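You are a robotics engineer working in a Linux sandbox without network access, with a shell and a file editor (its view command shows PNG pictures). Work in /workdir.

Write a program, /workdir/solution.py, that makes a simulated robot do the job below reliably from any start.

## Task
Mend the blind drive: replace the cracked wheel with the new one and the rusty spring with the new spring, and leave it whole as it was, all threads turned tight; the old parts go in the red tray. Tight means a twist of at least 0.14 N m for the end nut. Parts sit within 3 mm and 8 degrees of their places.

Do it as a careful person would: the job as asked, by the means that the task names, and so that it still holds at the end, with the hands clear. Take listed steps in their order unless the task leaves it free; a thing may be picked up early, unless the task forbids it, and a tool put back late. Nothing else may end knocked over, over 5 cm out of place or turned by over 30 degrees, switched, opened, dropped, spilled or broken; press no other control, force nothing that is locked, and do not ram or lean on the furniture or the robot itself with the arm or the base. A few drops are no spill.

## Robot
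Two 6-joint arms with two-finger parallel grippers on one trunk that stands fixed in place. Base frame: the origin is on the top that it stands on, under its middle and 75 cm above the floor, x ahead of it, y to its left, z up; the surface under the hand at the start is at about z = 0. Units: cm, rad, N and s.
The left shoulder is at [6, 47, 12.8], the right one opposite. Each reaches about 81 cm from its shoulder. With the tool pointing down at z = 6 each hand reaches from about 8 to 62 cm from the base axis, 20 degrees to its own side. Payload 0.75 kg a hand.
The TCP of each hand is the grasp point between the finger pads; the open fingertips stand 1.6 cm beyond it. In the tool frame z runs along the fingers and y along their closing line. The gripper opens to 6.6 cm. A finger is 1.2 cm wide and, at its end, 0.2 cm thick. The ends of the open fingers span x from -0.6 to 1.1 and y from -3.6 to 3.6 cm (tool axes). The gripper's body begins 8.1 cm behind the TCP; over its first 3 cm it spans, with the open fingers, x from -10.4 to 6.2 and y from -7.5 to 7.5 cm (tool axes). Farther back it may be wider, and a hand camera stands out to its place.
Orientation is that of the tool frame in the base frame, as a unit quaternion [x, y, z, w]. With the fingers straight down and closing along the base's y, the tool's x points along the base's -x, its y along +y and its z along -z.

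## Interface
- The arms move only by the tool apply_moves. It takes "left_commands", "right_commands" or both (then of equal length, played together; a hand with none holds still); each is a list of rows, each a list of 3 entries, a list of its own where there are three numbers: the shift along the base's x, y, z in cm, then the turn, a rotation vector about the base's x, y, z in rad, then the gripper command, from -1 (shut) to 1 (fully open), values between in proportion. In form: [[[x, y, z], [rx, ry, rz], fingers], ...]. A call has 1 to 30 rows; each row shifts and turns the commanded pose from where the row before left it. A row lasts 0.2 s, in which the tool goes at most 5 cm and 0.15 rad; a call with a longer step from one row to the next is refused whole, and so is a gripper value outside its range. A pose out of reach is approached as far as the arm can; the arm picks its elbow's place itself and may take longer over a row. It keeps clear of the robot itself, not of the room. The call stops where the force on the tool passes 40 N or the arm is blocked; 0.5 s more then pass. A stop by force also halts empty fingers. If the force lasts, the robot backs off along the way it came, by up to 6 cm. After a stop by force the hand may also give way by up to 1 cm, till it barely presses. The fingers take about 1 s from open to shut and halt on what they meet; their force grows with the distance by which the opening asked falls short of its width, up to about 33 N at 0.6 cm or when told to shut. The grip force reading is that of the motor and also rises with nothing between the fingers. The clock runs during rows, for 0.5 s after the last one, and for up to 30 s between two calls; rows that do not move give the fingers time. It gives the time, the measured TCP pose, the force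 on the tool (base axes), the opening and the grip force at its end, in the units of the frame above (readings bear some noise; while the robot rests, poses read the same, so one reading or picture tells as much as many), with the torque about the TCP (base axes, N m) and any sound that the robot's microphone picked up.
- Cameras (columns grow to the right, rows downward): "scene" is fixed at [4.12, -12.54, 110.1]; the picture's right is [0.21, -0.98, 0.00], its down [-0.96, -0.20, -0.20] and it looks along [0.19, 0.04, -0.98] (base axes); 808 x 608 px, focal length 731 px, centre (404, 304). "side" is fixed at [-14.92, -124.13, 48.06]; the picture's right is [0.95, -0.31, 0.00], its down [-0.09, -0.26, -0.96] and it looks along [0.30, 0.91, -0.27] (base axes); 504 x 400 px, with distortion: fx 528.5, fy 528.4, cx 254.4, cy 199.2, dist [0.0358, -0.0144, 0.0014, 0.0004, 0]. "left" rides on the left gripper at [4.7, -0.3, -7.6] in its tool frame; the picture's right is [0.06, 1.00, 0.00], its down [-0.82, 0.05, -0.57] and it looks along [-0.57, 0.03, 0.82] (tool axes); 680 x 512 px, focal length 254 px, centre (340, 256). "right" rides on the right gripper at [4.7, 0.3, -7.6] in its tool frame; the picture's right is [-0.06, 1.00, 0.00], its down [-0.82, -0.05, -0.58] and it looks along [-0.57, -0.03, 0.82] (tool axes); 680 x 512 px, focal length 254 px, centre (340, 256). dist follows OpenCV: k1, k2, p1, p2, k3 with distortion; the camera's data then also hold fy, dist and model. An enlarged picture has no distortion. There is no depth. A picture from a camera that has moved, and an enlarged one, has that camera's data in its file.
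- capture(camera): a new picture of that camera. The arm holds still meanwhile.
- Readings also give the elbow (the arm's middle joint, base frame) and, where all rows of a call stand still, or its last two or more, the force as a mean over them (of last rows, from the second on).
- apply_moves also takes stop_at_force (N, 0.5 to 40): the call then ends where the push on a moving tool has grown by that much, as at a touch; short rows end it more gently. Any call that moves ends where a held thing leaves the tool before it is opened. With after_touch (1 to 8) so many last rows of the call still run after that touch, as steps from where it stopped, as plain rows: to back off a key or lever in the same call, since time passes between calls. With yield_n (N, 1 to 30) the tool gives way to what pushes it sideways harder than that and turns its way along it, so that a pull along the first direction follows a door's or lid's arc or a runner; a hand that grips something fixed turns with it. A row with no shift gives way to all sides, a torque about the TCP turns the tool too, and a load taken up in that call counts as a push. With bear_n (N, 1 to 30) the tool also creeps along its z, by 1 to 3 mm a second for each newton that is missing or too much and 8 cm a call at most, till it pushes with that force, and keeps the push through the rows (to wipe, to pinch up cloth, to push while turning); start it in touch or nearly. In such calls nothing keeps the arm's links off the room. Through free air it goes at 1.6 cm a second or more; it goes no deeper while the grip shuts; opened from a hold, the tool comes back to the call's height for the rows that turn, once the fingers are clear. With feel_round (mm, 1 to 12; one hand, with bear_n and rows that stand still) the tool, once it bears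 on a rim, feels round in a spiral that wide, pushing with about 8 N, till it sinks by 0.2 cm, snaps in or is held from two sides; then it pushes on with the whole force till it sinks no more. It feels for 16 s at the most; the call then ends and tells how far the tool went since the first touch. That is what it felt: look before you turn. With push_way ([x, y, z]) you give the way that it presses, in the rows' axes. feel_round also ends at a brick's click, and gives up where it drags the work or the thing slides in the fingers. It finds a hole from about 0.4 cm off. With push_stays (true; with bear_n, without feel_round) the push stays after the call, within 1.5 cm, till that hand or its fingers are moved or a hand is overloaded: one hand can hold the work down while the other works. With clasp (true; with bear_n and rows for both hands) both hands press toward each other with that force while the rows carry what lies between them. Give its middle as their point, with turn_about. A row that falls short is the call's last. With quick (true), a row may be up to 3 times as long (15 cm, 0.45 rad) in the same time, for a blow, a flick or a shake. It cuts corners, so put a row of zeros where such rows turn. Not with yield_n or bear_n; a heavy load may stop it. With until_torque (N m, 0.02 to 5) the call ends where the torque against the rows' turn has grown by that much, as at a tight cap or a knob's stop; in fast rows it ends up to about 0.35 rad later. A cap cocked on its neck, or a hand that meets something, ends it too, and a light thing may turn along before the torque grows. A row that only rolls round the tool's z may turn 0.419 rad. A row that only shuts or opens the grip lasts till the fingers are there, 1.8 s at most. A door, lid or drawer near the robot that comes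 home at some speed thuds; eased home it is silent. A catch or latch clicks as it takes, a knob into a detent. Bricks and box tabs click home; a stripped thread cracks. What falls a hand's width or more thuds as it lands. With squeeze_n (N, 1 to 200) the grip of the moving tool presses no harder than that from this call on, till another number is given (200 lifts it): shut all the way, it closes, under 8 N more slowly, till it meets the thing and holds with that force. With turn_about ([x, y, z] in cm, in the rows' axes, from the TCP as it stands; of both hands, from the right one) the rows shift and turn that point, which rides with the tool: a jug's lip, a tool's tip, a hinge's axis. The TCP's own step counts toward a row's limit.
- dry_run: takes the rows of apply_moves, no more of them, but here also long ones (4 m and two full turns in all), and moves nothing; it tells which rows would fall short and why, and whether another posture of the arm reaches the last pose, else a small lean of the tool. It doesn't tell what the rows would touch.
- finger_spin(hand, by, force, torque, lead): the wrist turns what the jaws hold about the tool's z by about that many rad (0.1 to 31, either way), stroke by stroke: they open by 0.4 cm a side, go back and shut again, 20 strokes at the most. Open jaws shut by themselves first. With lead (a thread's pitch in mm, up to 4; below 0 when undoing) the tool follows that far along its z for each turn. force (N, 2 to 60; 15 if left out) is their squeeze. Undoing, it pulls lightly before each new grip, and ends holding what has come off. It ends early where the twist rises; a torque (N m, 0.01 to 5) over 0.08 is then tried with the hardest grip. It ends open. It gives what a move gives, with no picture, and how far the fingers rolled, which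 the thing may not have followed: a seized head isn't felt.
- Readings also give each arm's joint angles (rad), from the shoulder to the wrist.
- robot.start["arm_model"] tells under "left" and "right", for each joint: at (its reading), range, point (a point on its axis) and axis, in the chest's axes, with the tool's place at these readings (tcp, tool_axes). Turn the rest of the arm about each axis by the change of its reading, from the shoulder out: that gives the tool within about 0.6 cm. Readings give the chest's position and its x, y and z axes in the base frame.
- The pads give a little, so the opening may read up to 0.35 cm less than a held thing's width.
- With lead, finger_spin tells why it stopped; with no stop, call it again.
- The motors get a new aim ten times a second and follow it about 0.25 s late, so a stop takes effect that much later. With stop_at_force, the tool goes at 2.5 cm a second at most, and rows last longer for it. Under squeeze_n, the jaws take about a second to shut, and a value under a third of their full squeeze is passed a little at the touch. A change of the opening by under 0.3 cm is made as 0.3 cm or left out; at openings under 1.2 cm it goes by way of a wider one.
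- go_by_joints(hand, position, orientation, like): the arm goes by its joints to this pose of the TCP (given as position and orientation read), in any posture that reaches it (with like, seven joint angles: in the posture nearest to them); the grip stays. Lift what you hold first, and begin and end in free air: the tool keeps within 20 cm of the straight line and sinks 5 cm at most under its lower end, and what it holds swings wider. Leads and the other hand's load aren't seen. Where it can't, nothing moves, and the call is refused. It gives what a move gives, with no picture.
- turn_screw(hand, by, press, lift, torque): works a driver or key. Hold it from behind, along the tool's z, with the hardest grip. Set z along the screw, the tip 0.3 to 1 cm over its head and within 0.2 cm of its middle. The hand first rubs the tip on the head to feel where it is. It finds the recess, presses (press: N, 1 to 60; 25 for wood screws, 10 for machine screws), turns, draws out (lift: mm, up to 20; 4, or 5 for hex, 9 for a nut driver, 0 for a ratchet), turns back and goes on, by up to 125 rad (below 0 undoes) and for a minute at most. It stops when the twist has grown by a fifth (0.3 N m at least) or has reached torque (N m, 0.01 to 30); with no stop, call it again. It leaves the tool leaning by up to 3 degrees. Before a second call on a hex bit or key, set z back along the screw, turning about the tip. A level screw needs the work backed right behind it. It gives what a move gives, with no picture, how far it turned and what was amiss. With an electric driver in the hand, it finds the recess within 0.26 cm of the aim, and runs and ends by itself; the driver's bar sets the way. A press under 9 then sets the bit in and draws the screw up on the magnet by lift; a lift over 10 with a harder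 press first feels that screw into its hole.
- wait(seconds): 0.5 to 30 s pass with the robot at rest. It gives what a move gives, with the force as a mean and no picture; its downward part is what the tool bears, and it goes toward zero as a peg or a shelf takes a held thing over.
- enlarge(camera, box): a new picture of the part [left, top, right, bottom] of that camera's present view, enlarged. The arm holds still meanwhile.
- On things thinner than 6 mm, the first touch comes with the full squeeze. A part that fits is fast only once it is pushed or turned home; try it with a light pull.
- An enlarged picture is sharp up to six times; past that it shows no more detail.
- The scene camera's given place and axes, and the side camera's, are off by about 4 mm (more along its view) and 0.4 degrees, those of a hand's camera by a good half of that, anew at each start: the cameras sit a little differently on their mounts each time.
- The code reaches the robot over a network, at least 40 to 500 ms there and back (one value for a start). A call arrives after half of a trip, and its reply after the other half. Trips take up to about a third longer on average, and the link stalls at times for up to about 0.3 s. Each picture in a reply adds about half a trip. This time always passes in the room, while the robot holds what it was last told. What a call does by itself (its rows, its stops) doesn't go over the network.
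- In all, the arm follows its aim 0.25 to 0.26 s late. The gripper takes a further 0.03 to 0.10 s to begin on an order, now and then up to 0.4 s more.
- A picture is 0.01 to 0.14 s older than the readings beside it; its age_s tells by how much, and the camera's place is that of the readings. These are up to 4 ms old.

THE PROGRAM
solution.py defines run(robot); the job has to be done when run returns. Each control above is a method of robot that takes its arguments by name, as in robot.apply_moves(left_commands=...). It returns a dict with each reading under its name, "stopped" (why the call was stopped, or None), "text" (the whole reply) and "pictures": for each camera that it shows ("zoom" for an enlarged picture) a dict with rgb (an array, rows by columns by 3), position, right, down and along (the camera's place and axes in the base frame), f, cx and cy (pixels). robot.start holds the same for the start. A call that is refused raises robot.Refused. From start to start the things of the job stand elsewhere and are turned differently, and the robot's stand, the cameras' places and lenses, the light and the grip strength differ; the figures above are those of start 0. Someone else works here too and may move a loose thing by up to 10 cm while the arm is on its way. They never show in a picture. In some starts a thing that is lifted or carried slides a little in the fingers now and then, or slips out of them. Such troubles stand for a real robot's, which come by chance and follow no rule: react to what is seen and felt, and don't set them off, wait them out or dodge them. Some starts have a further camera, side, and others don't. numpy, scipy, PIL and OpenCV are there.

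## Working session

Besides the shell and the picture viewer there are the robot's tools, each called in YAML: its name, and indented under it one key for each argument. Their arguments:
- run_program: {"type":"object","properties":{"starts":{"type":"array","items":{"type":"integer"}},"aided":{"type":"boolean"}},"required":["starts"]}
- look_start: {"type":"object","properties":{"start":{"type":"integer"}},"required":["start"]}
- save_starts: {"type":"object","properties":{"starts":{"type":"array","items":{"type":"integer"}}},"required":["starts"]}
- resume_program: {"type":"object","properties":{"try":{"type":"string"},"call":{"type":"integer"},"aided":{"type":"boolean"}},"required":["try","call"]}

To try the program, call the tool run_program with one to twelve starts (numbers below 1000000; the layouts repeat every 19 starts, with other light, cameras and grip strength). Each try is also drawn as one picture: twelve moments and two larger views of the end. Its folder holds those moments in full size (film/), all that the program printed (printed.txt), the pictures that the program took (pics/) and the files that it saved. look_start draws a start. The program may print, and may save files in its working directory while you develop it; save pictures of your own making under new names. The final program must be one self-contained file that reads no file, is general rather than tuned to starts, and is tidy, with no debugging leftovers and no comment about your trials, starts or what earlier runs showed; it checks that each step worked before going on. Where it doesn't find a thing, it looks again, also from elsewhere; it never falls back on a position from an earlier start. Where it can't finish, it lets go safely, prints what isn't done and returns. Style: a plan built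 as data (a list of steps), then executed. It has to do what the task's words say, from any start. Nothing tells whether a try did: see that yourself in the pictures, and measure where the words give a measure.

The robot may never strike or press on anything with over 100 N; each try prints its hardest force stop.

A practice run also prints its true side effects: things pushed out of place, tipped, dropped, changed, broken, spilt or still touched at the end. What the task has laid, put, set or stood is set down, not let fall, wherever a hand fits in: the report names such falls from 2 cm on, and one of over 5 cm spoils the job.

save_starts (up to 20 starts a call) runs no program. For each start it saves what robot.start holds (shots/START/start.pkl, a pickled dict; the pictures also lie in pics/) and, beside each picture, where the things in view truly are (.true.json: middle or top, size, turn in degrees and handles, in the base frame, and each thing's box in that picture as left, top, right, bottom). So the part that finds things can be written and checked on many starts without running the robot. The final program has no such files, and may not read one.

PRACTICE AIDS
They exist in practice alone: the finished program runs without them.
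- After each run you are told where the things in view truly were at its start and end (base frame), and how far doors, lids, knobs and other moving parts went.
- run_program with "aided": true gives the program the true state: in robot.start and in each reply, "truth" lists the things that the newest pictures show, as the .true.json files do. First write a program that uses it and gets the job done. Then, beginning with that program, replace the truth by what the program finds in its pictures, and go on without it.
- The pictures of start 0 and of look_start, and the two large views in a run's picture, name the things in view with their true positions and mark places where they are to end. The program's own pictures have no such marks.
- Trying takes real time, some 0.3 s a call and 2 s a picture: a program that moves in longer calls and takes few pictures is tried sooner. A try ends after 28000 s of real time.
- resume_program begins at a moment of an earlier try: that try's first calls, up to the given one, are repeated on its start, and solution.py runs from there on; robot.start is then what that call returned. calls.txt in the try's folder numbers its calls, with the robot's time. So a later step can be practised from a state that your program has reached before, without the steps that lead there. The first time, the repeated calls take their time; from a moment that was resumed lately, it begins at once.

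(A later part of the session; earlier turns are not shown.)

```bash
cd /workdir && cat src/g_work.py src/h_plan.py
```

```text
# ---------------------------------------------------------------- handling the parts

LIGHT_SQUEEZE, SQUEEZE, FULL_SQUEEZE = 6, 20, 200      # N
PITCH = 0.125
STROKE = 5.6
LEAD = PITCH * STROKE / (2 * np.pi)
FIRM_TWIST, LEAST_TWIST = 0.36, 0.29        # N m as read, with the wrist's own friction
TRAY_SLOTS = {SPRING: 3.3, WHEEL: -2.3}
SIDE_STEPS = [np.zeros(2), *arc(0.09, 0, sweep=4 * np.pi, count=5)[:, :2]]


class Fitter(Bench):
    def carry_out(self, part, goal):
        """Get a part from wherever it is to a goal, taking stock and going on after each trouble."""
        troubles, shaken = 0, False
        for _ in range(40):
            try:
                if shaken:
                    self.recover()
                    shaken = False
                if part.reached(goal):
                    return
                if troubles == 8:
                    break
                self.advance(part, goal)
            except (Trouble, self.robot.Refused) as trouble:
                print(f'{part.name}: {trouble}')
                troubles, shaken = min(troubles + 1, 8), True
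        raise Trouble(f'gave up on the {part.name}')

    def advance(self, part, goal):
        """Do the next thing that brings a part nearer to its goal."""
        if self.block is None:
            return self.find_block()
        if not self.tray_known:
            return self.find_tray()
        if part.place == 'unknown':
            return self.find_part(part)
        at_pin = self.nearest_arm(self.block)
        if part.place == 'likely pin':
            return self.check_pin(at_pin, part)
        if part.place == 'pin':
            return self.fasten(at_pin, part) if goal == 'tight' else self.take_off_pin(at_pin, part)
        holder = next((arm for arm in self.arms if arm.load is part), None)
        last = {'table': holder, 'tray': self.nearest_arm(self.tray)}.get(goal, at_pin)
        if holder is None:
            reaches = last.spare(part.pose[:3, 3] + WRIST + [0, 0, 6]) > -EASY_GAIN
            return self.pick_up(last if reaches else self.nearest_arm(part.pose), part)
        self.use(holder)
        if holder is last and goal == 'tray':
            return self.put_in_tray(holder)
        if holder is last and goal != 'table' and not part.offered and lean_of(part.pose) < 0.25:
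            return self.put_on_pin(holder)
        self.bad_spots.append(self.free_spot(part, holder, last))
        self.set_down(holder, shift(*self.bad_spots[-1]))
        self.bad_spots.pop()

    def recover(self):
        """Take stock of what the hands hold, and raise them."""
        for arm in self.active:
            if arm.load:
                arm.set_fingers(0)
            if arm.load and not self.holds(arm, arm.load):
                over_pin = self.block is not None and norm((arm.hand - self.block)[:2, 3]) < 2
                self.release(arm, 'likely pin' if over_pin else 'unknown', shift(z=arm.load.shape.landing))
            elif not arm.load:
                arm.set_fingers(np.clip(arm.opening + 1.2, 3, FULL_OPENING))
            if arm.hand[2, 3] < CRUISE - 0.5:
                arm.move(arm.raised(arm.hand, CRUISE), pace=1, free=False)

    def stand_back(self):
        """Set down anything still held, and take both hands home."""
        for part in self.at('hand'):
            self.carry_out(part, 'table')
        self.recover()
        self.send_home()

    # ------------------------------------------------------------ gripping and letting go

    @staticmethod
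    def holds(arm, part):
        return abs(arm.opening - part.shape.width) < 0.35

    def check_hold(self, arm):
        if not self.holds(arm, arm.load):
            raise Trouble('it is not in the fingers')

    def grip(self, arm, part, hand, heights, squeeze=SQUEEZE, rise=0.0):
        """Come down round a part, go back up by any rise, and shut the fingers on it."""
        arm.asked = part.shape.width + 1.4
        arm.approach(hand, heights)
        if rise:
            arm.move(shift(z=heights[-1] + rise) @ hand, pace=0.3)
        arm.set_fingers(0, squeeze_n=squeeze)
        if not self.holds(arm, part):
            raise Trouble('the fingers missed it')

    @staticmethod
    def take_up(arm, part, where):
        """Count a gripped part as held; the fingers have centred it."""
        part.place, part.pose, part.offered, arm.load = 'hand', inv(arm.hand) @ where, False, part
        part.pose[1, 3] = 0

    @staticmethod
    def release(arm, place, where):
        part, arm.load = arm.load, None
        part.place, part.pose = place, where
        arm.set_fingers(part.shape.width + 1.3)

    # ------------------------------------------------------------ table and tray

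    def pick_up(self, arm, part):
        if not self.inspect(arm, part):
            raise Trouble('it is not where it was')
        above = part.shape.height - part.shape.tip + 0.7
        self.grip(arm, part, self.hand_for(arm, part, part.pose), (above, 0.9, 0.3, 0))
        self.take_up(arm, part, part.pose)
        arm.move(shift(z=4) @ arm.hand, pace=1.5)
        self.check_hold(arm)

    def set_down(self, arm, frame):
        self.call_up(arm)
        part = arm.load
        hand = self.hand_for(arm, part, frame)
        arm.travel(shift(z=4.5) @ hand)
        arm.move(shift(z=1) @ hand, pace=0.8)
        self.check_hold(arm)
        if not arm.touch_down(shift(z=0.1) @ hand, MAT + 0.6):
            raise Trouble('it met no ground')
        self.release(arm, 'table', arm.hand @ part.pose)
        arm.move(shift(z=part.shape.height - part.shape.tip + 1) @ arm.hand, pace=1)
        if not self.inspect(arm, part):
            raise Trouble('it is not where it was set down')

    def put_in_tray(self, arm):
        arm.travel(arm.raised(arm.facing(self.tray[:3, 3]) @ shift(x=-2), CRUISE + 4.5))
        self.check_hold(arm)
        if not self.note_tray(arm.look_past_load()):
            raise Trouble('the tray is not where it was')
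        self.set_down(arm, self.tray @ shift(TRAY_SLOTS[arm.load.shape], 0, TRAY_FLOOR))

    # ------------------------------------------------------------ the pin

    def over_pin(self, arm, height, roll=0.0):
        return arm.facing(self.block[:3, 3] + [0, 0, height], roll)

    def look_down_pin(self, arm, part, roll, rises=(0,)):
        """Stand over the pin with open fingers and measure the part on top of the stack, if it is there."""
        self.use(arm)
        arm.asked = FULL_OPENING
        arm.travel(self.over_pin(arm, PIN_TOP + FINGER_END + 1.6, roll))
        return self.see_on_pin(arm, part, rises)

    def check_pin(self, arm, part):
        """Look, if need be from two sides, whether a part is on the pin."""
        roll = arm.joints[5]
        if not (self.look_down_pin(arm, part, roll)
                or self.look_down_pin(arm, part, roll - np.copysign(1.6, roll), (-0.7, -0.35, 0, 0.4, 0.8, 1.2))):
            part.place = 'unknown'
            raise Trouble('it is not on the pin')

    def on_block(self, arm):
        """The held part's pose in the block's frame."""
        return inv(self.block) @ arm.hand @ arm.load.pose

    def on_axis(self, arm, height, aside=(0, 0)):
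        """The hand pose that has the held part on the pin's axis at a height, turned as it is now."""
        return self.block @ pose(upright(self.on_block(arm))[:3, :3], (*aside, height)) @ inv(arm.load.pose)

    def slide_to(self, arm, height, stage, aside=(0, 0)):
        """Slide the held part along the pin in stages of about so many cm. Tells whether nothing held it up."""
        start = self.on_block(arm)[2, 3]
        for level in np.linspace(start, height, int(abs(height - start) / stage) + 2)[1:]:
            arm.move(self.on_axis(arm, level, aside), pace=max(0.4 * stage, 0.4), free=False)
            self.check_hold(arm)
            if self.on_block(arm)[2, 3] > level + (0.35 if arm.upthrust > 5 else 0.7):
                return False
        return True

    def lower_to_seat(self, arm):
        """Slide the held part down till it rests on its seat, and let go. Where it catches, try a little aside."""
        shape = arm.load.shape
        for number, aside in enumerate(SIDE_STEPS):
            if number:
                arm.move(self.on_axis(arm, self.on_block(arm)[2, 3] + 0.4, aside), pace=0.4, free=False)
            if self.slide_to(arm, shape.landing - 1, 0.42, aside):
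                raise Trouble('it met no seat')
            height = self.on_block(arm)[2, 3]
            if height < shape.landing + shape.slack:
                arm.ease()
                self.release(arm, 'likely pin', self.on_block(arm))
                return arm.move(arm.raised(arm.hand, MAT + PIN_TOP + FINGER_END + 1), pace=1.5)
            if height > (PIN_TOP + PIN_STEP) / 2 and shape is not NUT:
                break
        raise Trouble('it caught on the pin')

    def lift_wheel(self, arm, wheel, height):
        """Raise a wheel out of the chain guard. If the guard comes too, put both back.

        They cling when pressed together, so a rising hand grips the wheel lightly and lifts it slowly.
        """
        self.grip(arm, wheel, self.over_pin(arm, height + WHEEL.hold), (2.2, 1, 0.3, -0.15), LIGHT_SQUEEZE, rise=0.3)
        self.take_up(arm, wheel, self.block @ shift(z=height))
        arm.move(self.on_axis(arm, height + 0.7), pace=0.04, free=False)
        arm.set_fingers(0, squeeze_n=SQUEEZE)
        self.slide_to(arm, WHEEL.seat + 4, 2)
        if not self.see_guard(arm):
            self.lower_to_seat(arm)
            raise Trouble('the chain guard comes up with it')

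    def take_off_pin(self, arm, part):
        if part.shape is NUT:
            self.unscrew(arm, part)
        else:
            if not self.look_down_pin(arm, part, 0):
                raise Trouble('it is not seen on the pin')
            height = max(part.shape.seat, part.pose[2, 3] - 0.15)
            if part.shape is WHEEL:
                self.lift_wheel(arm, part, height)
            else:
                self.grip(arm, part, self.over_pin(arm, height + part.shape.hold), (2.2, 1, 0.3, 0))
                self.take_up(arm, part, self.block @ shift(z=height))
        self.slide_to(arm, CRUISE - MAT - part.shape.hold, 2)
        self.calibration.doubt_block(0.15, 0.01)
        self.see_in_hand(arm)

    def put_on_pin(self, arm):
        part = arm.load
        part.offered = True
        arm.travel(self.hand_for(arm, part, self.block @ shift(z=CRUISE - MAT - part.shape.hold)))
        self.check_hold(arm)
        self.see_in_hand(arm)
        for height in (1.3, 0.7):
            arm.move(self.on_axis(arm, PIN_TOP + height), pace=0.8)
        self.see_in_hand(arm)
        arm.approach(self.on_axis(arm, PIN_TOP), (0.5, 0.3, 0.2))
        self.lower_to_seat(arm)

    # ------------------------------------------------------------ the nut

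    def grip_nut(self, arm, nut, roll, first):
        """Centre the hand on the pin with the wrist rolled this far, and shut it on the nut."""
        if first:
            seen = self.look_down_pin(arm, nut, roll, NUT.seat - nut.pose[2, 3] + NUT.run * np.array([0, 0.5, 1]))
        else:
            arm.set_fingers(NUT.width + 1.4)
            arm.roll(roll - arm.joints[5])
            seen = self.see_on_pin(arm, nut)
        if not seen:
            raise Trouble('it is not seen on the pin')
        hand = self.over_pin(arm, nut.pose[2, 3] + NUT.hold + 0.05, roll)
        self.grip(arm, nut, hand, (1.6, 0.7, 0.2, 0) if first else (0,), FULL_SQUEEZE)

    def unscrew(self, arm, nut):
        """Turn the nut stroke by stroke till it follows a light pull."""
        for stroke in range(12):
            self.grip_nut(arm, nut, -STROKE / 2, stroke == 0)
            arm.move(shift(z=0.06) @ arm.hand, free=False)
            if stroke == 0:
                arm.roll(0.6, turn_a_row=0.06)
            arm.roll(STROKE / 2 - arm.joints[5], LEAD)
            nut.pose = shift(z=LEAD) @ nut.pose
            if nut.pose[2, 3] > NUT.landing - 0.24:
                low = arm.hand
                arm.move(shift(z=0.3) @ low, free=False)
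                rise = arm.hand[2, 3] - low[2, 3]
                if rise > 0.14:
                    return self.take_up(arm, nut, shift(z=rise) @ self.block @ nut.pose)
                arm.move(shift(z=-0.03) @ low, free=False)
        raise Trouble('it does not come off its thread')

    def fasten(self, arm, nut):
        """Run the nut down stroke by stroke till its twist rises at its seat, and tighten it."""
        for stroke in range(14):
            self.grip_nut(arm, nut, STROKE / 2, stroke == 0)
            arm.move(shift(z=-0.08) @ arm.hand, free=False)
            pace = 0.08 if nut.pose[2, 3] < NUT.seat + 0.2 else 0.25
            stopped = arm.roll(-STROKE / 2 - arm.joints[5], -LEAD, pace, until_torque=0.08)
            nut.pose = shift(z=LEAD * (arm.joints[5] / STROKE - 0.5)) @ nut.pose
            if stopped and nut.pose[2, 3] < NUT.seat + 0.25 and self.tighten(arm, nut):
                nut.tight = True
                return self.recover()
        raise Trouble('it does not run down its thread')

    def tighten(self, arm, nut):
        """Turn the nut on in small steps till it bears a firm twist. Tells whether it is tight."""
        self.grip_nut(arm, nut, 0.5, False)
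        twists = []
        while len(twists) < 40 and max(twists, default=0) < FIRM_TWIST:
            arm.roll(-0.022)
            twists.append(-arm.twist)
        arm.ease()
        return max(twists) > LEAST_TWIST
# ---------------------------------------------------------------- the job

PLAN = [
    ('end nut', 'table', 'undo the end nut and lay it aside'),
    ('brass collar', 'table', 'lay the brass collar aside'),
    ('tube adapter', 'table', 'lay the tube adapter aside'),
    ('rusty spring', 'tray', 'put the rusty spring in the tray'),
    ('cracked wheel', 'tray', 'put the cracked wheel in the tray'),
    ('new wheel', 'pin', 'fit the new wheel'),
    ('new spring', 'pin', 'fit the new spring'),
    ('tube adapter', 'pin', 'put the tube adapter back'),
    ('brass collar', 'pin', 'put the brass collar back'),
    ('end nut', 'pin', 'put the end nut back'),
    ('end nut', 'tight', 'turn the end nut tight'),
]


def run(robot):
    fitter = Fitter(robot)
    for number, (name, goal, _) in enumerate(PLAN):
        try:
            fitter.carry_out(fitter.parts[name], goal)
        except Trouble as trouble:
            print(f"{trouble}. Not done: {'; '.join(words for _, _, words in PLAN[number:])}.")
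            break
    else:
        print('The blind drive is mended.')
    try:
        fitter.stand_back()
    except (Trouble, robot.Refused) as trouble:
        print(f'The hands are not clear: {trouble}.')
```

```bash
cd /workdir && cat src/a_geo.py src/c_block.py src/d_parts.py
```

```text
"""Mend the blind drive: strip the pin, bin the old wheel and spring, rebuild it with the new ones.

Lengths are in cm and angles in rad. Poses are 4 x 4 matrices. The origin of a part is the
middle of its underside; that of the block is where the pin's axis meets the mat.
"""
from dataclasses import dataclass, replace
from functools import cached_property
from itertools import product

import cv2
import numpy as np
from numpy.linalg import inv, norm
from scipy.spatial import cKDTree
from scipy.spatial.transform import Rotation


# ---------------------------------------------------------------- geometry

def rot(vector):
    return Rotation.from_rotvec(vector).as_matrix()


def rotvec(matrix):
    return Rotation.from_matrix(matrix).as_rotvec()


def pose(turn=np.eye(3), place=(0, 0, 0)):
    result = np.eye(4)
    result[:3, :3], result[:3, 3] = turn, place
    return result


def shift(x=0.0, y=0.0, z=0.0):
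    return pose(place=(x, y, z))


def spin(angle):
    return pose(rot([0, 0, angle]))


TURNS = [spin(step * np.pi / 12) for step in range(24)]


def apply(frame, points):
    return np.asarray(points, float) @ frame[:3, :3].T + frame[:3, 3]


def unit(vectors):
    return vectors / (norm(vectors, axis=-1, keepdims=True) + 1e-12)


def gap(to, start):
    """Shift and turn, in the common axes, that lead from one pose to another."""
    return np.r_[to[:3, 3] - start[:3, 3], rotvec(to[:3, :3] @ start[:3, :3].T)]


def nudged(frame, step):
    """The frame after a shift and turn in its own axes."""
    return frame @ pose(rot(step[3:]), step[:3])


def step_between(start, to):
    change = inv(start) @ to
    return np.r_[change[:3, 3], rotvec(change[:3, :3])]


def between(start, to, share):
    step = gap(to, start) * share
    return pose(rot(step[3:]) @ start[:3, :3], start[:3, 3] + step[:3])


def pointing_down(place, yaw):
    """Tool pose with the fingers down; at yaw 0 the hand camera is on the robot's side."""
    return pose(rot([0, 0, yaw]) @ rot([0, np.pi, 0]), place)


def tilt_of(frame):
    return np.arccos(np.clip(frame[2, 2], -1, 1))


def lean_of(hand):
    return np.pi - tilt_of(hand)


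def upright(frame):
    """The frame stood straight, with its place and its turn about the vertical kept."""
    return shift(*frame[:3, 3]) @ spin(np.arctan2(frame[1, 0] - frame[0, 1], frame[0, 0] + frame[1, 1]))


def corners(low, high):
    return np.array(list(product(*zip(low, high))), float)


def grid(xs, ys):
    return np.stack(np.meshgrid(xs, ys, [0.0], indexing='ij'), -1)[:, :, 0]


def kalman(state, cover, slope, surprise, noise):
    gain = cover @ slope.T @ inv(slope @ cover @ slope.T + noise)
    cover = cover - gain @ slope @ cover
    return state + gain @ surprise, (cover + cover.T) / 2


class Chain:
    """Kinematics of one arm. On either side, a growing last angle turns a lowered hand anticlockwise."""
    JOINTS = [0, 1, 3, 4, 5, 6]

    def __init__(self, start, side):
        model = start['arm_model'][side]
        chest = pose(np.array(start['chest axes']).T, start['chest position'])
        tool_axes = Rotation.from_matrix(np.array(model['tool_axes']).T).as_matrix()
        self.tool = chest @ pose(tool_axes, model['tcp'])
        self.points = apply(chest, model['point'])[self.JOINTS]
        axes = unit(np.array(model['axis'])[self.JOINTS] @ chest[:3, :3].T)
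        self.signs = np.r_[np.ones(5), -np.sign(axes[5] @ self.tool[:3, 2])]
        self.axes, self.rest = axes * self.signs[:, None], self.joints_of(model['at'])

    def joints_of(self, readings):
        return np.array(readings)[self.JOINTS] * self.signs

    def forward(self, joints):
        """The tool's pose and its Jacobian."""
        frame, axes, points = np.eye(4), [], []
        turns = rot(self.axes * (joints - self.rest)[:, None])
        for axis, point, turn in zip(self.axes, self.points, turns):
            axes.append(frame[:3, :3] @ axis)
            points.append(apply(frame, point))
            frame = frame @ pose(turn, point - turn @ point)
        frame = frame @ self.tool
        return frame, np.hstack([np.cross(axes, frame[:3, 3] - np.array(points)), axes]).T

    def place(self, joints):
        return self.forward(joints)[0]

    def solve(self, goal, joints):
        for _ in range(40):
            frame, jacobian = self.forward(joints)
            miss = gap(goal, frame)
            if abs(miss).max() < 1e-5:
                break
            step = np.linalg.lstsq(jacobian, miss, rcond=None)[0]
            joints = joints + step * min(1, 0.3 / abs(step).max())
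        return joints
# ---------------------------------------------------------------- shapes

MAT = 0.6                           # thickness of the mat
BLOCK_TOP = 2.19
PIN_TOP, PIN_STEP = 10.28, 8.4      # the pin is threaded and thinner between these heights
FINGER_END = 1.63                   # how far the fingertips stand beyond the TCP
FULL_OPENING = 6.6


def guard_outline(_eye):
    return np.vstack([arc(2.844, 3.914, count=120), arc(2.5, 3.914, count=120)])


def plate_edges():
    """Edges of the steel bracket on the block and of the chain guard."""
    edges = [line((-2.2, -3.594, 2.46), (2.2, -3.594, 2.46), 0.2), guard_outline(None)[::3]]
    edges += [line((-3.6, y, 4.458), (3.6, y, 4.458)) for y in (4.125, 4.389)]
    for side in (-1, 1):
        x = 3.587 * side
        edges += [line((x, -2.2, 2.46), (x, -0.9, 2.46), 0.15), line((x, 0.9, 2.46), (x, 4.1, 2.46), 0.2),
                  line((x, 4.125, 2.6), (x, 4.125, 4.5), 0.2),
                  arc(1.444, 2.46, (2.143 * side, -2.15), (side - 3) * np.pi / 4, np.pi / 2, 10),
                  line((5.776 * side, -0.8, 2.428), (5.776 * side, 0.8, 2.428), 0.12)]
        edges += [line((3.7 * side, y, 2.428), (5.72 * side, y, 2.428), 0.15) for y in (-0.795, 0.795)]
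    return np.vstack(edges + [arc(0.304, PIN_TOP, count=20)])


def block_outline(tubes):
    """Outline of the block, less what the tubes (radius, low, high) on its pin hide."""
    fixed, half, rounding = plate_edges(), (7.0, 5.0), 0.254

    def outline(eye):
        edges = [fixed]
        for axis in (0, 1):
            for side in (-1, 1):
                outside = side * eye[axis] > half[axis]
                middle = np.array([half[axis] - rounding, rounding if outside else BLOCK_TOP - rounding])
                out, z = middle + rounding * unit(np.array([side * eye[axis], eye[2]]) - middle)[::-1] * [1, -1]
                ends = [(side * out, end, z) if axis == 0 else (end, side * out, z)
                        for end in (0.4 - half[1 - axis], half[1 - axis] - 0.4)]
                edges.append(line(*ends, 0.4))
        edges = np.vstack(edges)
        points = edges[:, :3]
        hidden = behind_box(eye, points, (-3.57, 4.2, 2.2), (3.57, 4.35, 4.37))
        for tube in [(2.75, 2.5, 3.9, 2.65), (0.55, 2.5, 8.7), *tubes]:
            hidden |= behind_tube(eye, points, *tube)
        return edges[~hidden]

    return outline


BLOCK_BODIES = [corners((-7, -5, 0), (7, 5, 2.5)), corners((-3.6, -3, 2), (3.6, 4.4, 4.5)),
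                corners((-1.8, -1.8, 4), (1.8, 1.8, PIN_TOP))]
BLOCK_POINTS = np.vstack([grid(np.linspace(-7, 7, 11), np.linspace(-5, 5, 8)).reshape(-1, 3) + [0, 0, 2.4],
                          line((-3.6, 4.3, 4.5), (3.6, 4.3, 4.5), 1)[:, :3], arc(2.85, 4, count=12)[:, :3],
                          *[arc(1.5, z, count=8)[:, :3] for z in (6, 8, PIN_TOP)]])
TRAY_HALF, TRAY_FLOOR, TRAY_RIM = np.array([6.5, 5.0]), 0.4, 2.2
TRAY_POINTS = np.array([point for point in grid(*np.linspace(0.3 - TRAY_HALF, TRAY_HALF - 0.3, 11).T).reshape(-1, 3)
                        if (abs(point[:2]) > TRAY_HALF - 0.4).any()]) + [0, 0, TRAY_RIM]
TRUNK_POINTS = np.vstack([arc(5.5 if z < 12 else 2.5, z, count=16)[:, :3] for z in range(2, 40, 2)])

# Sharp edges of the open finger on the tool's +y side, and the corners of its whole body.
FINGER_EDGES = [((0.83, 3.3, 1.628), (-0.116, 3.3, 1.632), 0.08), ((-0.116, 3.3, 1.632), (-1.204, 3.295, -4.8), 0.25),
                ((0.458, 3.308, -0.521), (-0.557, 3.312, -5.76), 0.25),
                ((0.458, 3.308, -0.521), (1.599, 3.298, -4.69), 0.25),
                ((0.934, 3.598, 1.3), (2.356, 4.793, -4.2), 0.25)]
FINGER_BODY = np.array([(0.95, 3.25, 1.72), (-0.2, 3.25, 1.72), (0.95, 3.65, 1.72), (-1.3, 3.25, -4.8),
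                        (2.5, 3.25, -4.2), (2.5, 5.0, -4.2), (-1.3, 7.0, -4.8), (2.5, 7.0, -4.8)])


def finger_outline(_eye):
    return np.vstack([line(np.multiply(start, mirror), np.multiply(end, mirror), step)
                      for mirror in ((1, 1, 1), (1, -1, 1)) for start, end, step in FINGER_EDGES])


def finger_bodies(opening):
    body = FINGER_BODY - [0, (FULL_OPENING - opening) / 2, 0]
    return [body, body * [1, -1, 1]]


def gripper_boxes(opening):
    """Boxes, by their opposite corners in the tool's frame, that hold the fingers and the gripper's body."""
    slices = [(-0.7, 1.3, 1.0, 0.3, FINGER_END), (-0.9, 1.8, 2.0, -1.5, 0.3), (-1.3, 2.5, 4.0, -8.1, -1.5)]
    return [((back, -opening / 2 - side, root), (front, opening / 2 + side, end))
            for back, front, side, root, end in slices] + [((-10.4, -7.5, -20), (6.2, 7.5, -8.1))]


def clearance(hand, opening, points):
    """How far the gripper is from the nearest of the points, and its body from the mat; below 0 if they meet."""
    boxes, points = np.array(gripper_boxes(opening)), apply(inv(hand), points)[:, None]
    beyond = np.maximum(boxes[:, 0] - points, points - boxes[:, 1])
    distances = norm(np.maximum(beyond, 0), axis=-1) + np.minimum(beyond.max(-1), 0)
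    return min(distances.min(), apply(hand, corners(*boxes[-1]))[:, 2].min() - MAT)
@dataclass(frozen=True)
class Shape:
    """A round part. All heights but the seat's are above its underside."""
    rings: tuple                    # sharp edges: radius, height and, if lobed, the lobes' depth
    tubes: tuple                    # solids: radius, low, high, bore
    width: float                    # between the fingers
    tip: float                      # height of the fingertips when it is held
    seat: float                     # height of its underside on the pin
    slack: float = 0.4              # if the pin seems to stop it within this much of its seat, it is there
    smooth: bool = True             # its walls have straight flanks
    coiled: bool = False            # its many like edges hide its tilt, its distance and its place in the fingers
    run: float = 0.0                # how far it rises from its seat till it is off its thread
    falls: tuple = (np.pi / 2,)     # tilts at which it can lie when it has fallen over

    @property
    def radius(self):
        return max(ring[0] for ring in self.rings)

    @property
    def height(self):
        return max(tube[2] for tube in self.tubes)

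    @property
    def lobed(self):
        return any(len(ring) > 2 for ring in self.rings)

    @property
    def hold(self):
        """Height of the TCP when it is held."""
        return self.tip + FINGER_END

    @property
    def landing(self):
        """Height at which it comes to rest when it is slid down the pin."""
        return self.seat + self.run

    def grasp(self, lean):
        """The hand's pose on it, leaning about the fingers' closing line."""
        pivot = shift(z=self.tip + 0.3 + 0.6 * abs(lean))
        return pivot @ pose(rot([0, lean, 0])) @ pointing_down((0, 0, FINGER_END - 0.3), 0)

    def side_grasps(self, frame, leans):
        """Hand poses across its widest part when it lies at frame."""
        _, low, high, _ = self.tubes[0]
        waist = shift(*apply(frame, (0, 0, (low + high) / 2))) @ spin(np.arctan2(frame[1, 2], frame[0, 2]))
        hand = pointing_down((0, 0, FINGER_END - min(self.radius / 2, 0.7)), 0)
        hands = [waist @ turn @ pose(rot([0, lean, 0])) @ hand for turn in TURNS for lean in leans]
        return [hand for hand in hands if abs(hand[:3, 1] @ frame[:3, 2]) < 0.12]

    def resting(self, turn):
        """Its pose when it is turned so and touches the ground, with its middle over the origin."""
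        body = pose(rot(turn)) @ shift(z=-self.height / 2)
        hull = np.vstack([arc(radius, z)[:, :3] for radius, low, high, _ in self.tubes for z in (low, high)])
        return shift(z=-apply(body, hull)[:, 2].min()) @ body

    def rests(self):
        """The poses in which it can rest on level ground, upright or fallen over."""
        return [turn @ self.resting([0, tilt, 0]) for tilt in (0, *self.falls)
                for turn in (TURNS if self.lobed or 0 < tilt < np.pi else TURNS[:1])]

    def rims(self, margin=0.0):
        return np.vstack([arc(self.radius + margin, z, count=12)[:, :3] for z in (-margin, self.height + margin)])

    def tubes_at(self, z):
        return [(radius, low + z, high + z, bore) for radius, low, high, bore in self.tubes]

    def outline(self, others=()):
        """Its outline, less what it hides of itself and what other tubes on its axis hide."""
        rings = [arc(*ring, count=60) if len(ring) == 2 else lobes(*ring) for ring in self.rings]

        def outline(eye):
            sides = [flanks(eye, radius + 0.02, low, high) for radius, low, high, _ in self.tubes if self.smooth]
            edges = np.vstack(rings + sides)
            hidden = np.any([behind_tube(eye, edges[:, :3], *tube) for tube in [*self.tubes, *others]], 0)
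            return edges[~hidden]

        return outline

    def even_outline(self):
        """Its outline with flanks, thinned so that rings that are seen edge on count for no more than their length."""
        outline = replace(self, smooth=True).outline()

        def thinned(eye):
            edges = outline(eye)
            cells = np.round(unit(edges[:, :3] - eye) * norm(eye) * 10 / self.radius) @ [1, 1e3, 1e6]
            return edges[np.unique(cells, return_index=True)[1]]

        return thinned

    def skin(self, eye):
        """Points on the wall that faces the eye and on the top."""
        radius, low, high, bore = self.tubes[-1]
        facing = np.arctan2(eye[1], eye[0]) - 1
        walls = [arc(radius, z, start=facing, sweep=2, count=12) for z in np.linspace(low, high, 6)[1:-1]]
        return np.vstack(walls + [arc((radius + bore) / 2, high, count=24)])[:, :3]


WHEEL = Shape(((1.347, 2.6), (0.633, 2.6), (2.397, 1.0), (2.396, 0.054), (1.396, 1.135), (0.633, 0)),
              ((2.38, 0, 1, 0), (1.33, 1, 2.6, 0.63)), width=2.7, tip=1.35, seat=2.8, slack=1.5,
              falls=(np.pi / 2, 2.15, np.pi))
SPRING = Shape(((0.877, 1.58), (0.677, 1.67), (0.882, 0.26)), ((0.88, 0.1, 1.6, 0.7),),
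               width=1.7, tip=0.5, seat=5.35, slack=0.9, coiled=True)
ADAPTER = Shape(((1.768, 3.5), (0.647, 3.5), (1.809, -0.02), (1.46, -0.02)), ((1.76, 0, 3.5, 0.65),),
                width=3.5, tip=2.0, seat=4.12, slack=0.7, smooth=False, falls=(np.pi / 2, np.pi))
COLLAR = Shape(((1.254, 0.9), (1.299, 0.823), (0.706, 0.89), (0.626, 0.805), (1.298, 0.03), (0.625, 0.07)),
               ((1.28, 0.06, 0.82, 0.64),), width=2.5, tip=0.25, seat=7.64)
NUT = Shape(((0.429, 1.4), (1.313, 1.415, 0.075), (1.408, 0.085, 0.08)), ((1.25, 0, 1.4, 0.43),),
            width=2.7, tip=0.15, seat=8.62, smooth=False, run=0.76)
BARE_PIN = [(0.6, 0, PIN_STEP, 0), (0.42, PIN_STEP, PIN_TOP, 0), (2.85, 2.5, 3.95, 2.5)]

# Name, shape, whether it is brown or yellow, whether it is on the pin at first; from the bottom up.
PARTS = [('cracked wheel', WHEEL, True, True), ('new wheel', WHEEL, False, False),
         ('rusty spring', SPRING, True, True), ('new spring', SPRING, False, False),
         ('tube adapter', ADAPTER, False, True), ('brass collar', COLLAR, True, True), ('end nut', NUT, False, True)]
```

```bash
cd /workdir && cat src/b_vis.py
```

```text
# ---------------------------------------------------------------- fitting outlines to pictures
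# An outline is a function of the eye's place that gives the visible edge points of a thing,
# one a row: the point and the edge's direction, in the thing's own frame.

FEWEST_POINTS = 25


def line(start, end, step=0.25, trim=0.15):
    start, end = np.array(start, float), np.array(end, float)
    length = norm(end - start)
    shares = np.linspace(trim / length, 1 - trim / length, max(int(length / step), 2))[:, None]
    return np.hstack([start + shares * (end - start), 0 * shares + (end - start) / length])


def arc(radius, z, middle=(0, 0), start=0.0, sweep=2 * np.pi, count=48):
    angle = start + (np.arange(count) + 0.5) / count * sweep
    cos, sin = np.cos(angle), np.sin(angle)
    return np.stack([middle[0] + radius * cos, middle[1] + radius * sin, z + 0 * cos, -sin, cos, 0 * cos], 1)


def lobes(radius, z, depth, count=10):
    angle = (np.arange(120) + 0.5) / 120 * 2 * np.pi
    out = np.stack([np.cos(angle), np.sin(angle), 0 * angle], 1)
    reach, slope = radius + depth * np.cos(count * angle), -count * depth * np.sin(count * angle)
    along = slope[:, None] * out + reach[:, None] * np.cross([0, 0, 1], out)
    return np.hstack([reach[:, None] * out + [0, 0, z], unit(along)])


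def flanks(eye, radius, low, high):
    """The two lines along which a cylinder stands out against the ground."""
    away = np.hypot(*eye[:2])
    if away < 1.15 * radius:
        return np.zeros((0, 6))
    angles = np.arctan2(eye[1], eye[0]) + np.arccos(radius / away) * np.array([-1, 1])
    feet = radius * np.stack([np.cos(angles), np.sin(angles)], 1)
    return np.vstack([line((*foot, low), (*foot, high), 0.15, 0.1) for foot in feet])


def behind_box(eye, points, low, high):
    ray = points - eye + 1e-9
    a, b = (np.array(low) - eye) / ray, (np.array(high) - eye) / ray
    return np.maximum(np.minimum(a, b).max(1), 0) < np.minimum(np.maximum(a, b).min(1), 1)


def behind_tube(eye, points, radius, low, high, bore=0.0):
    ray = points - eye + 1e-9
    square, along = (ray[:, :2] ** 2).sum(1), ray[:, :2] @ eye[:2]

    def crossings(r):
        half = np.sqrt(np.maximum(along ** 2 - square * (eye[:2] @ eye[:2] - r * r), 0))
        return (-along - half) / square, (-along + half) / square

    a, b = (low + 0.02 - eye[2]) / ray[:, 2], (high - 0.02 - eye[2]) / ray[:, 2]
    enter, leave = crossings(radius - 0.02)
    enter = np.maximum(np.maximum(enter, np.minimum(a, b)), 0)
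    leave = np.minimum(np.minimum(leave, np.maximum(a, b)), 1)
    hidden = enter < leave
    if bore:
        bore_enter, bore_leave = crossings(bore + 0.02)
        hidden &= (bore_enter > enter) | (bore_leave < leave)
    return hidden


def colour_dot(a, b):
    """Product of two colour gradients that counts a change of hue more than one of brightness."""
    return (a * b).mean(-1) + 3 * ((a * b).mean(-1) - a.mean(-1) * b.mean(-1))


@dataclass
class Fit:
    pose: np.ndarray
    support: float = 0.0            # share of the outline that lies on edges
    count: int = 0                  # its points that do
    weight: np.ndarray = None       # information on the pose, in the thing's axes

    def merit(self):
        return self.support * self.count


class Picture:
    """An image with its camera's pose and a mask of the pixels that are open to view."""

    def __init__(self, rgb, focal, centre, camera, mask=None):
        self.rgb, self.focal, self.centre, self.camera = rgb, focal, np.array(centre, float), camera
        self.size = np.array(rgb.shape[1::-1])
        self.tone = cv2.GaussianBlur(np.sqrt(rgb.astype(np.float32) + 4) * 16, (0, 0), 0.7)
        self.open = np.ones(rgb.shape[:2], np.uint8) if mask is None else mask

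    @classmethod
    def of(cls, shot, white=1.0):
        axes = Rotation.from_matrix(np.array([shot['right'], shot['down'], shot['along']]).T).as_matrix()
        rgb = np.minimum(np.round(shot['rgb'] / white), 255).astype(np.uint8)
        return cls(rgb, float(shot['f']), (shot['cx'] - 0.5, shot['cy'] - 0.5), pose(axes, shot['position']))

    def without(self, *bodies):
        """The picture less what these bodies, given by their corners, cover."""
        mask = self.open.copy()
        for body in bodies:
            cv2.fillConvexPoly(mask, cv2.convexHull(self.project(body).astype(np.int32)), 0)
        return Picture(self.rgb, self.focal, self.centre, self.camera, mask)

    def coarser(self, detail, place):
        """The picture shrunk to about so many pixels a cm at a place."""
        factor = self.focal / norm(place - self.camera[:3, 3]) / detail
        if factor < 1.2:
            return self
        rgb, mask = (cv2.resize(image, None, fx=1 / factor, fy=1 / factor, interpolation=cv2.INTER_AREA)
                     for image in (self.rgb, self.open))
        return Picture(rgb, self.focal / factor, (self.centre + 0.5) / factor - 0.5, self.camera, mask)

    def project(self, points):
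        seen = (points - self.camera[:3, 3]) @ self.camera[:3, :3]
        return self.centre + self.focal * seen[..., :2] / np.maximum(seen[..., 2:], 0.1)

    def sample(self, image, pixels):
        grid = pixels.astype(np.float32).reshape(len(pixels), -1, 2)
        values = cv2.remap(image, grid[..., 0], grid[..., 1], cv2.INTER_LINEAR, borderMode=cv2.BORDER_REPLICATE)
        return values.reshape(pixels.shape[:-1] + image.shape[2:])

    def shows(self, pixels):
        inside = ((pixels > 3) & (pixels < self.size - 4)).all(-1)
        return inside & (self.sample(self.open, pixels) > 0)

    def colours(self, points):
        """The colours at points, and which of these are in view."""
        pixels = self.project(points)
        return self.sample(self.rgb, pixels).astype(np.float32), self.shows(pixels)

    def eye(self, frame):
        return apply(inv(frame), self.camera[:3, 3])

    def trace(self, outline, frame):
        """Points of an outline that are in view, with their pixels and the edge normals there."""
        edges = outline(self.eye(frame))
        points = apply(frame, edges[:, :3])
        pixels = self.project(points)
        along = unit(self.project(points + 1e-3 * edges[:, 3:] @ frame[:3, :3].T) - pixels)
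        seen = self.shows(pixels) if len(edges) else np.zeros(0, bool)
        return edges[seen, :3], pixels[seen], along[seen, ::-1] * [-1, 1]

    def edges_across(self, pixels, normals, reach):
        """Offsets and strengths of the edges met along each normal."""
        steps, sideways = np.arange(-reach - 2, reach + 3.0), np.arange(-2, 3.0)
        grid = (pixels[:, None, None] + steps[:, None, None] * normals[:, None, None]
                + sideways[:, None] * (normals[:, ::-1] * [1, -1])[:, None, None])
        profile = self.sample(self.tone, grid).mean(2)
        slope = (profile[:, 2:] - profile[:, :-2]) / 2
        strength = np.sqrt(np.maximum(colour_dot(slope, slope), 0))
        before, here, after = strength[:, :-2], strength[:, 1:-1], strength[:, 2:]
        peak = (here > before) & (here >= after) & (here > 1.2)
        offset = steps[2:-2] + 0.5 * (before - after) / np.minimum(before - 2 * here + after, -1e-6)
        return offset * peak, here * peak

    def fit(self, outline, guess, reaches, spread):
        """Pull an outline onto the edges, searching less far (in pixels) in each round."""
        frame, prior = guess, np.diag(1 / np.array(spread, float) ** 2)
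        for reach in reaches:
            points, pixels, normals = self.trace(outline, frame)
            if len(points) < FEWEST_POINTS:
                return Fit(frame)
            offsets, strengths = self.edges_across(pixels, normals, reach + 1)
            view = inv(self.camera) @ frame
            seen = apply(view, points)
            pull = np.c_[normals, -(normals * seen[:, :2]).sum(1) / seen[:, 2]] * self.focal / seen[:, 2:]
            pull = pull @ view[:3, :3]
            slope = np.hstack([pull, np.cross(points, pull)])
            rows, step = np.arange(len(points)), np.zeros(6)
            for sigma in np.maximum(reach * np.array([0.7, 0.6, 0.5, 0.4, 0.35, 0.3]), 0.8):
                near = np.exp(-0.5 * ((offsets - (slope @ step)[:, None]) / sigma) ** 2)
                best = (np.sqrt(np.minimum(strengths, 25)) * near).argmax(1)
                offset, strength = offsets[rows, best], strengths[rows, best]
                miss = offset - slope @ step
                trust = strength / (strength + 3) / (1 + (miss / (0.6 * sigma)) ** 2) / max(sigma, 1) ** 2 / 2
                weight = slope.T @ (slope * trust[:, None]) + prior
                step = np.linalg.solve(weight, slope.T @ (trust * offset) + prior @ step_between(frame, guess))
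            frame = nudged(frame, step)
        good = (strength > 1.5) & (abs(offset - slope @ step) < 1.0)
        return Fit(frame, good.mean(), good.sum(), weight)

    @cached_property
    def edge_field(self):
        """Edge direction at each pixel as a doubled-angle vector, so that the contrast's sign drops out."""
        gx, gy = (cv2.Sobel(self.tone, cv2.CV_32F, *order) / 8 for order in ((1, 0), (0, 1)))
        xx, yy, xy = colour_dot(gx, gx), colour_dot(gy, gy), colour_dot(gx, gy)
        return cv2.GaussianBlur(np.dstack([xx - yy, 2 * xy]) * (self.open / (xx + yy + 9))[..., None], (0, 0), 1.2)

    def slide(self, outline, guesses, reach):
        """Slide each guess on the level, by about reach cm at most; the best matches come first."""
        matches, up = [], self.camera[2, :3]
        for frame in guesses:
            points, pixels, normals = self.trace(outline, frame)
            if len(points) < FEWEST_POINTS:
                continue
            view = inv(self.camera) @ frame
            middle = apply(view, points.mean(0))
            span = int(reach * self.focal / max(middle[2], 5)) + 1
            corner = np.floor(pixels.min(0)).astype(int)
            cells = np.round(pixels - corner).astype(int)
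            stencil = np.zeros((*(cells.max(0)[::-1] + 1), 2), np.float32)
            doubled = np.c_[normals[:, 0] ** 2 - normals[:, 1] ** 2, 2 * normals.prod(1)]
            np.add.at(stencil, (cells[:, 1], cells[:, 0]), doubled)
            window = cv2.warpAffine(self.edge_field, np.float32([[1, 0, span - corner[0]], [0, 1, span - corner[1]]]),
                                    (stencil.shape[1] + 2 * span, stencil.shape[0] + 2 * span))
            scores = cv2.matchTemplate(window, stencil, cv2.TM_CCORR)
            row, column = np.unravel_index(scores.argmax(), scores.shape)
            ray = middle + np.array([column - span, row - span, 0]) * middle[2] / self.focal
            moved = ray * (up @ middle) / (up @ ray) - middle
            matches.append((scores.max(), self.camera @ shift(*moved) @ view))
        return [frame for _, frame in sorted(matches, key=lambda match: -match[0])]

    def search(self, outline, guesses, reach, spread, count):
        """The best fits of an outline within reach of the guesses, the best first."""
        starts = self.slide(outline, guesses, reach)[:count]
        return sorted((self.fit(outline, start, (6, 4, 3, 2), spread) for start in starts), key=lambda fit: -fit.count)

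    def lock(self, outline, guesses, reach, spread, details):
        """The best fit, found at the first of two details (pixels a cm) and refined at the second."""
        coarse, fine = (self.coarser(detail, guesses[0][:3, 3]) for detail in details)
        fits = coarse.search(outline, guesses, reach, spread, 5)
        return fine.fit(outline, fits[0].pose, (5, 4, 3, 2), spread) if fits else Fit(guesses[0])


class Lens:
    """One of the robot's cameras. Its colour cast is taken from the bright things in its first picture."""

    def __init__(self, robot, name):
        self.robot, self.name = robot, name
        shot = robot.start['pictures'][name]
        pixels = shot['rgb'][shot['rgb'].max(-1) < 250] + 1.0
        bright = pixels[pixels.min(1) >= np.percentile(pixels.min(1), 70)]
        self.white = np.median(bright / bright.mean(1, keepdims=True), 0)
        self.first = Picture.of(shot, self.white)

    def take(self, camera, points=None):
        """A picture; if points are given, enlarged to just show them from the camera's present pose."""
        if points is None:
            return Picture.of(self.robot.capture(camera=self.name)['pictures'][self.name], self.white)
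        pixels, size = self.first.project(apply(self.first.camera @ inv(camera), points)), self.first.size
        low, high = np.clip(pixels.min(0) - 10, 0, size), np.clip(pixels.max(0) + 10, 0, size)
        half = np.maximum((high - low) / 2, size / 12)
        middle = np.clip((low + high) / 2, half, size - half)
        box = [int(value) for value in np.r_[middle - half, middle + half]]
        return Picture.of(self.robot.enlarge(camera=self.name, box=box)['pictures']['zoom'], self.white)
```

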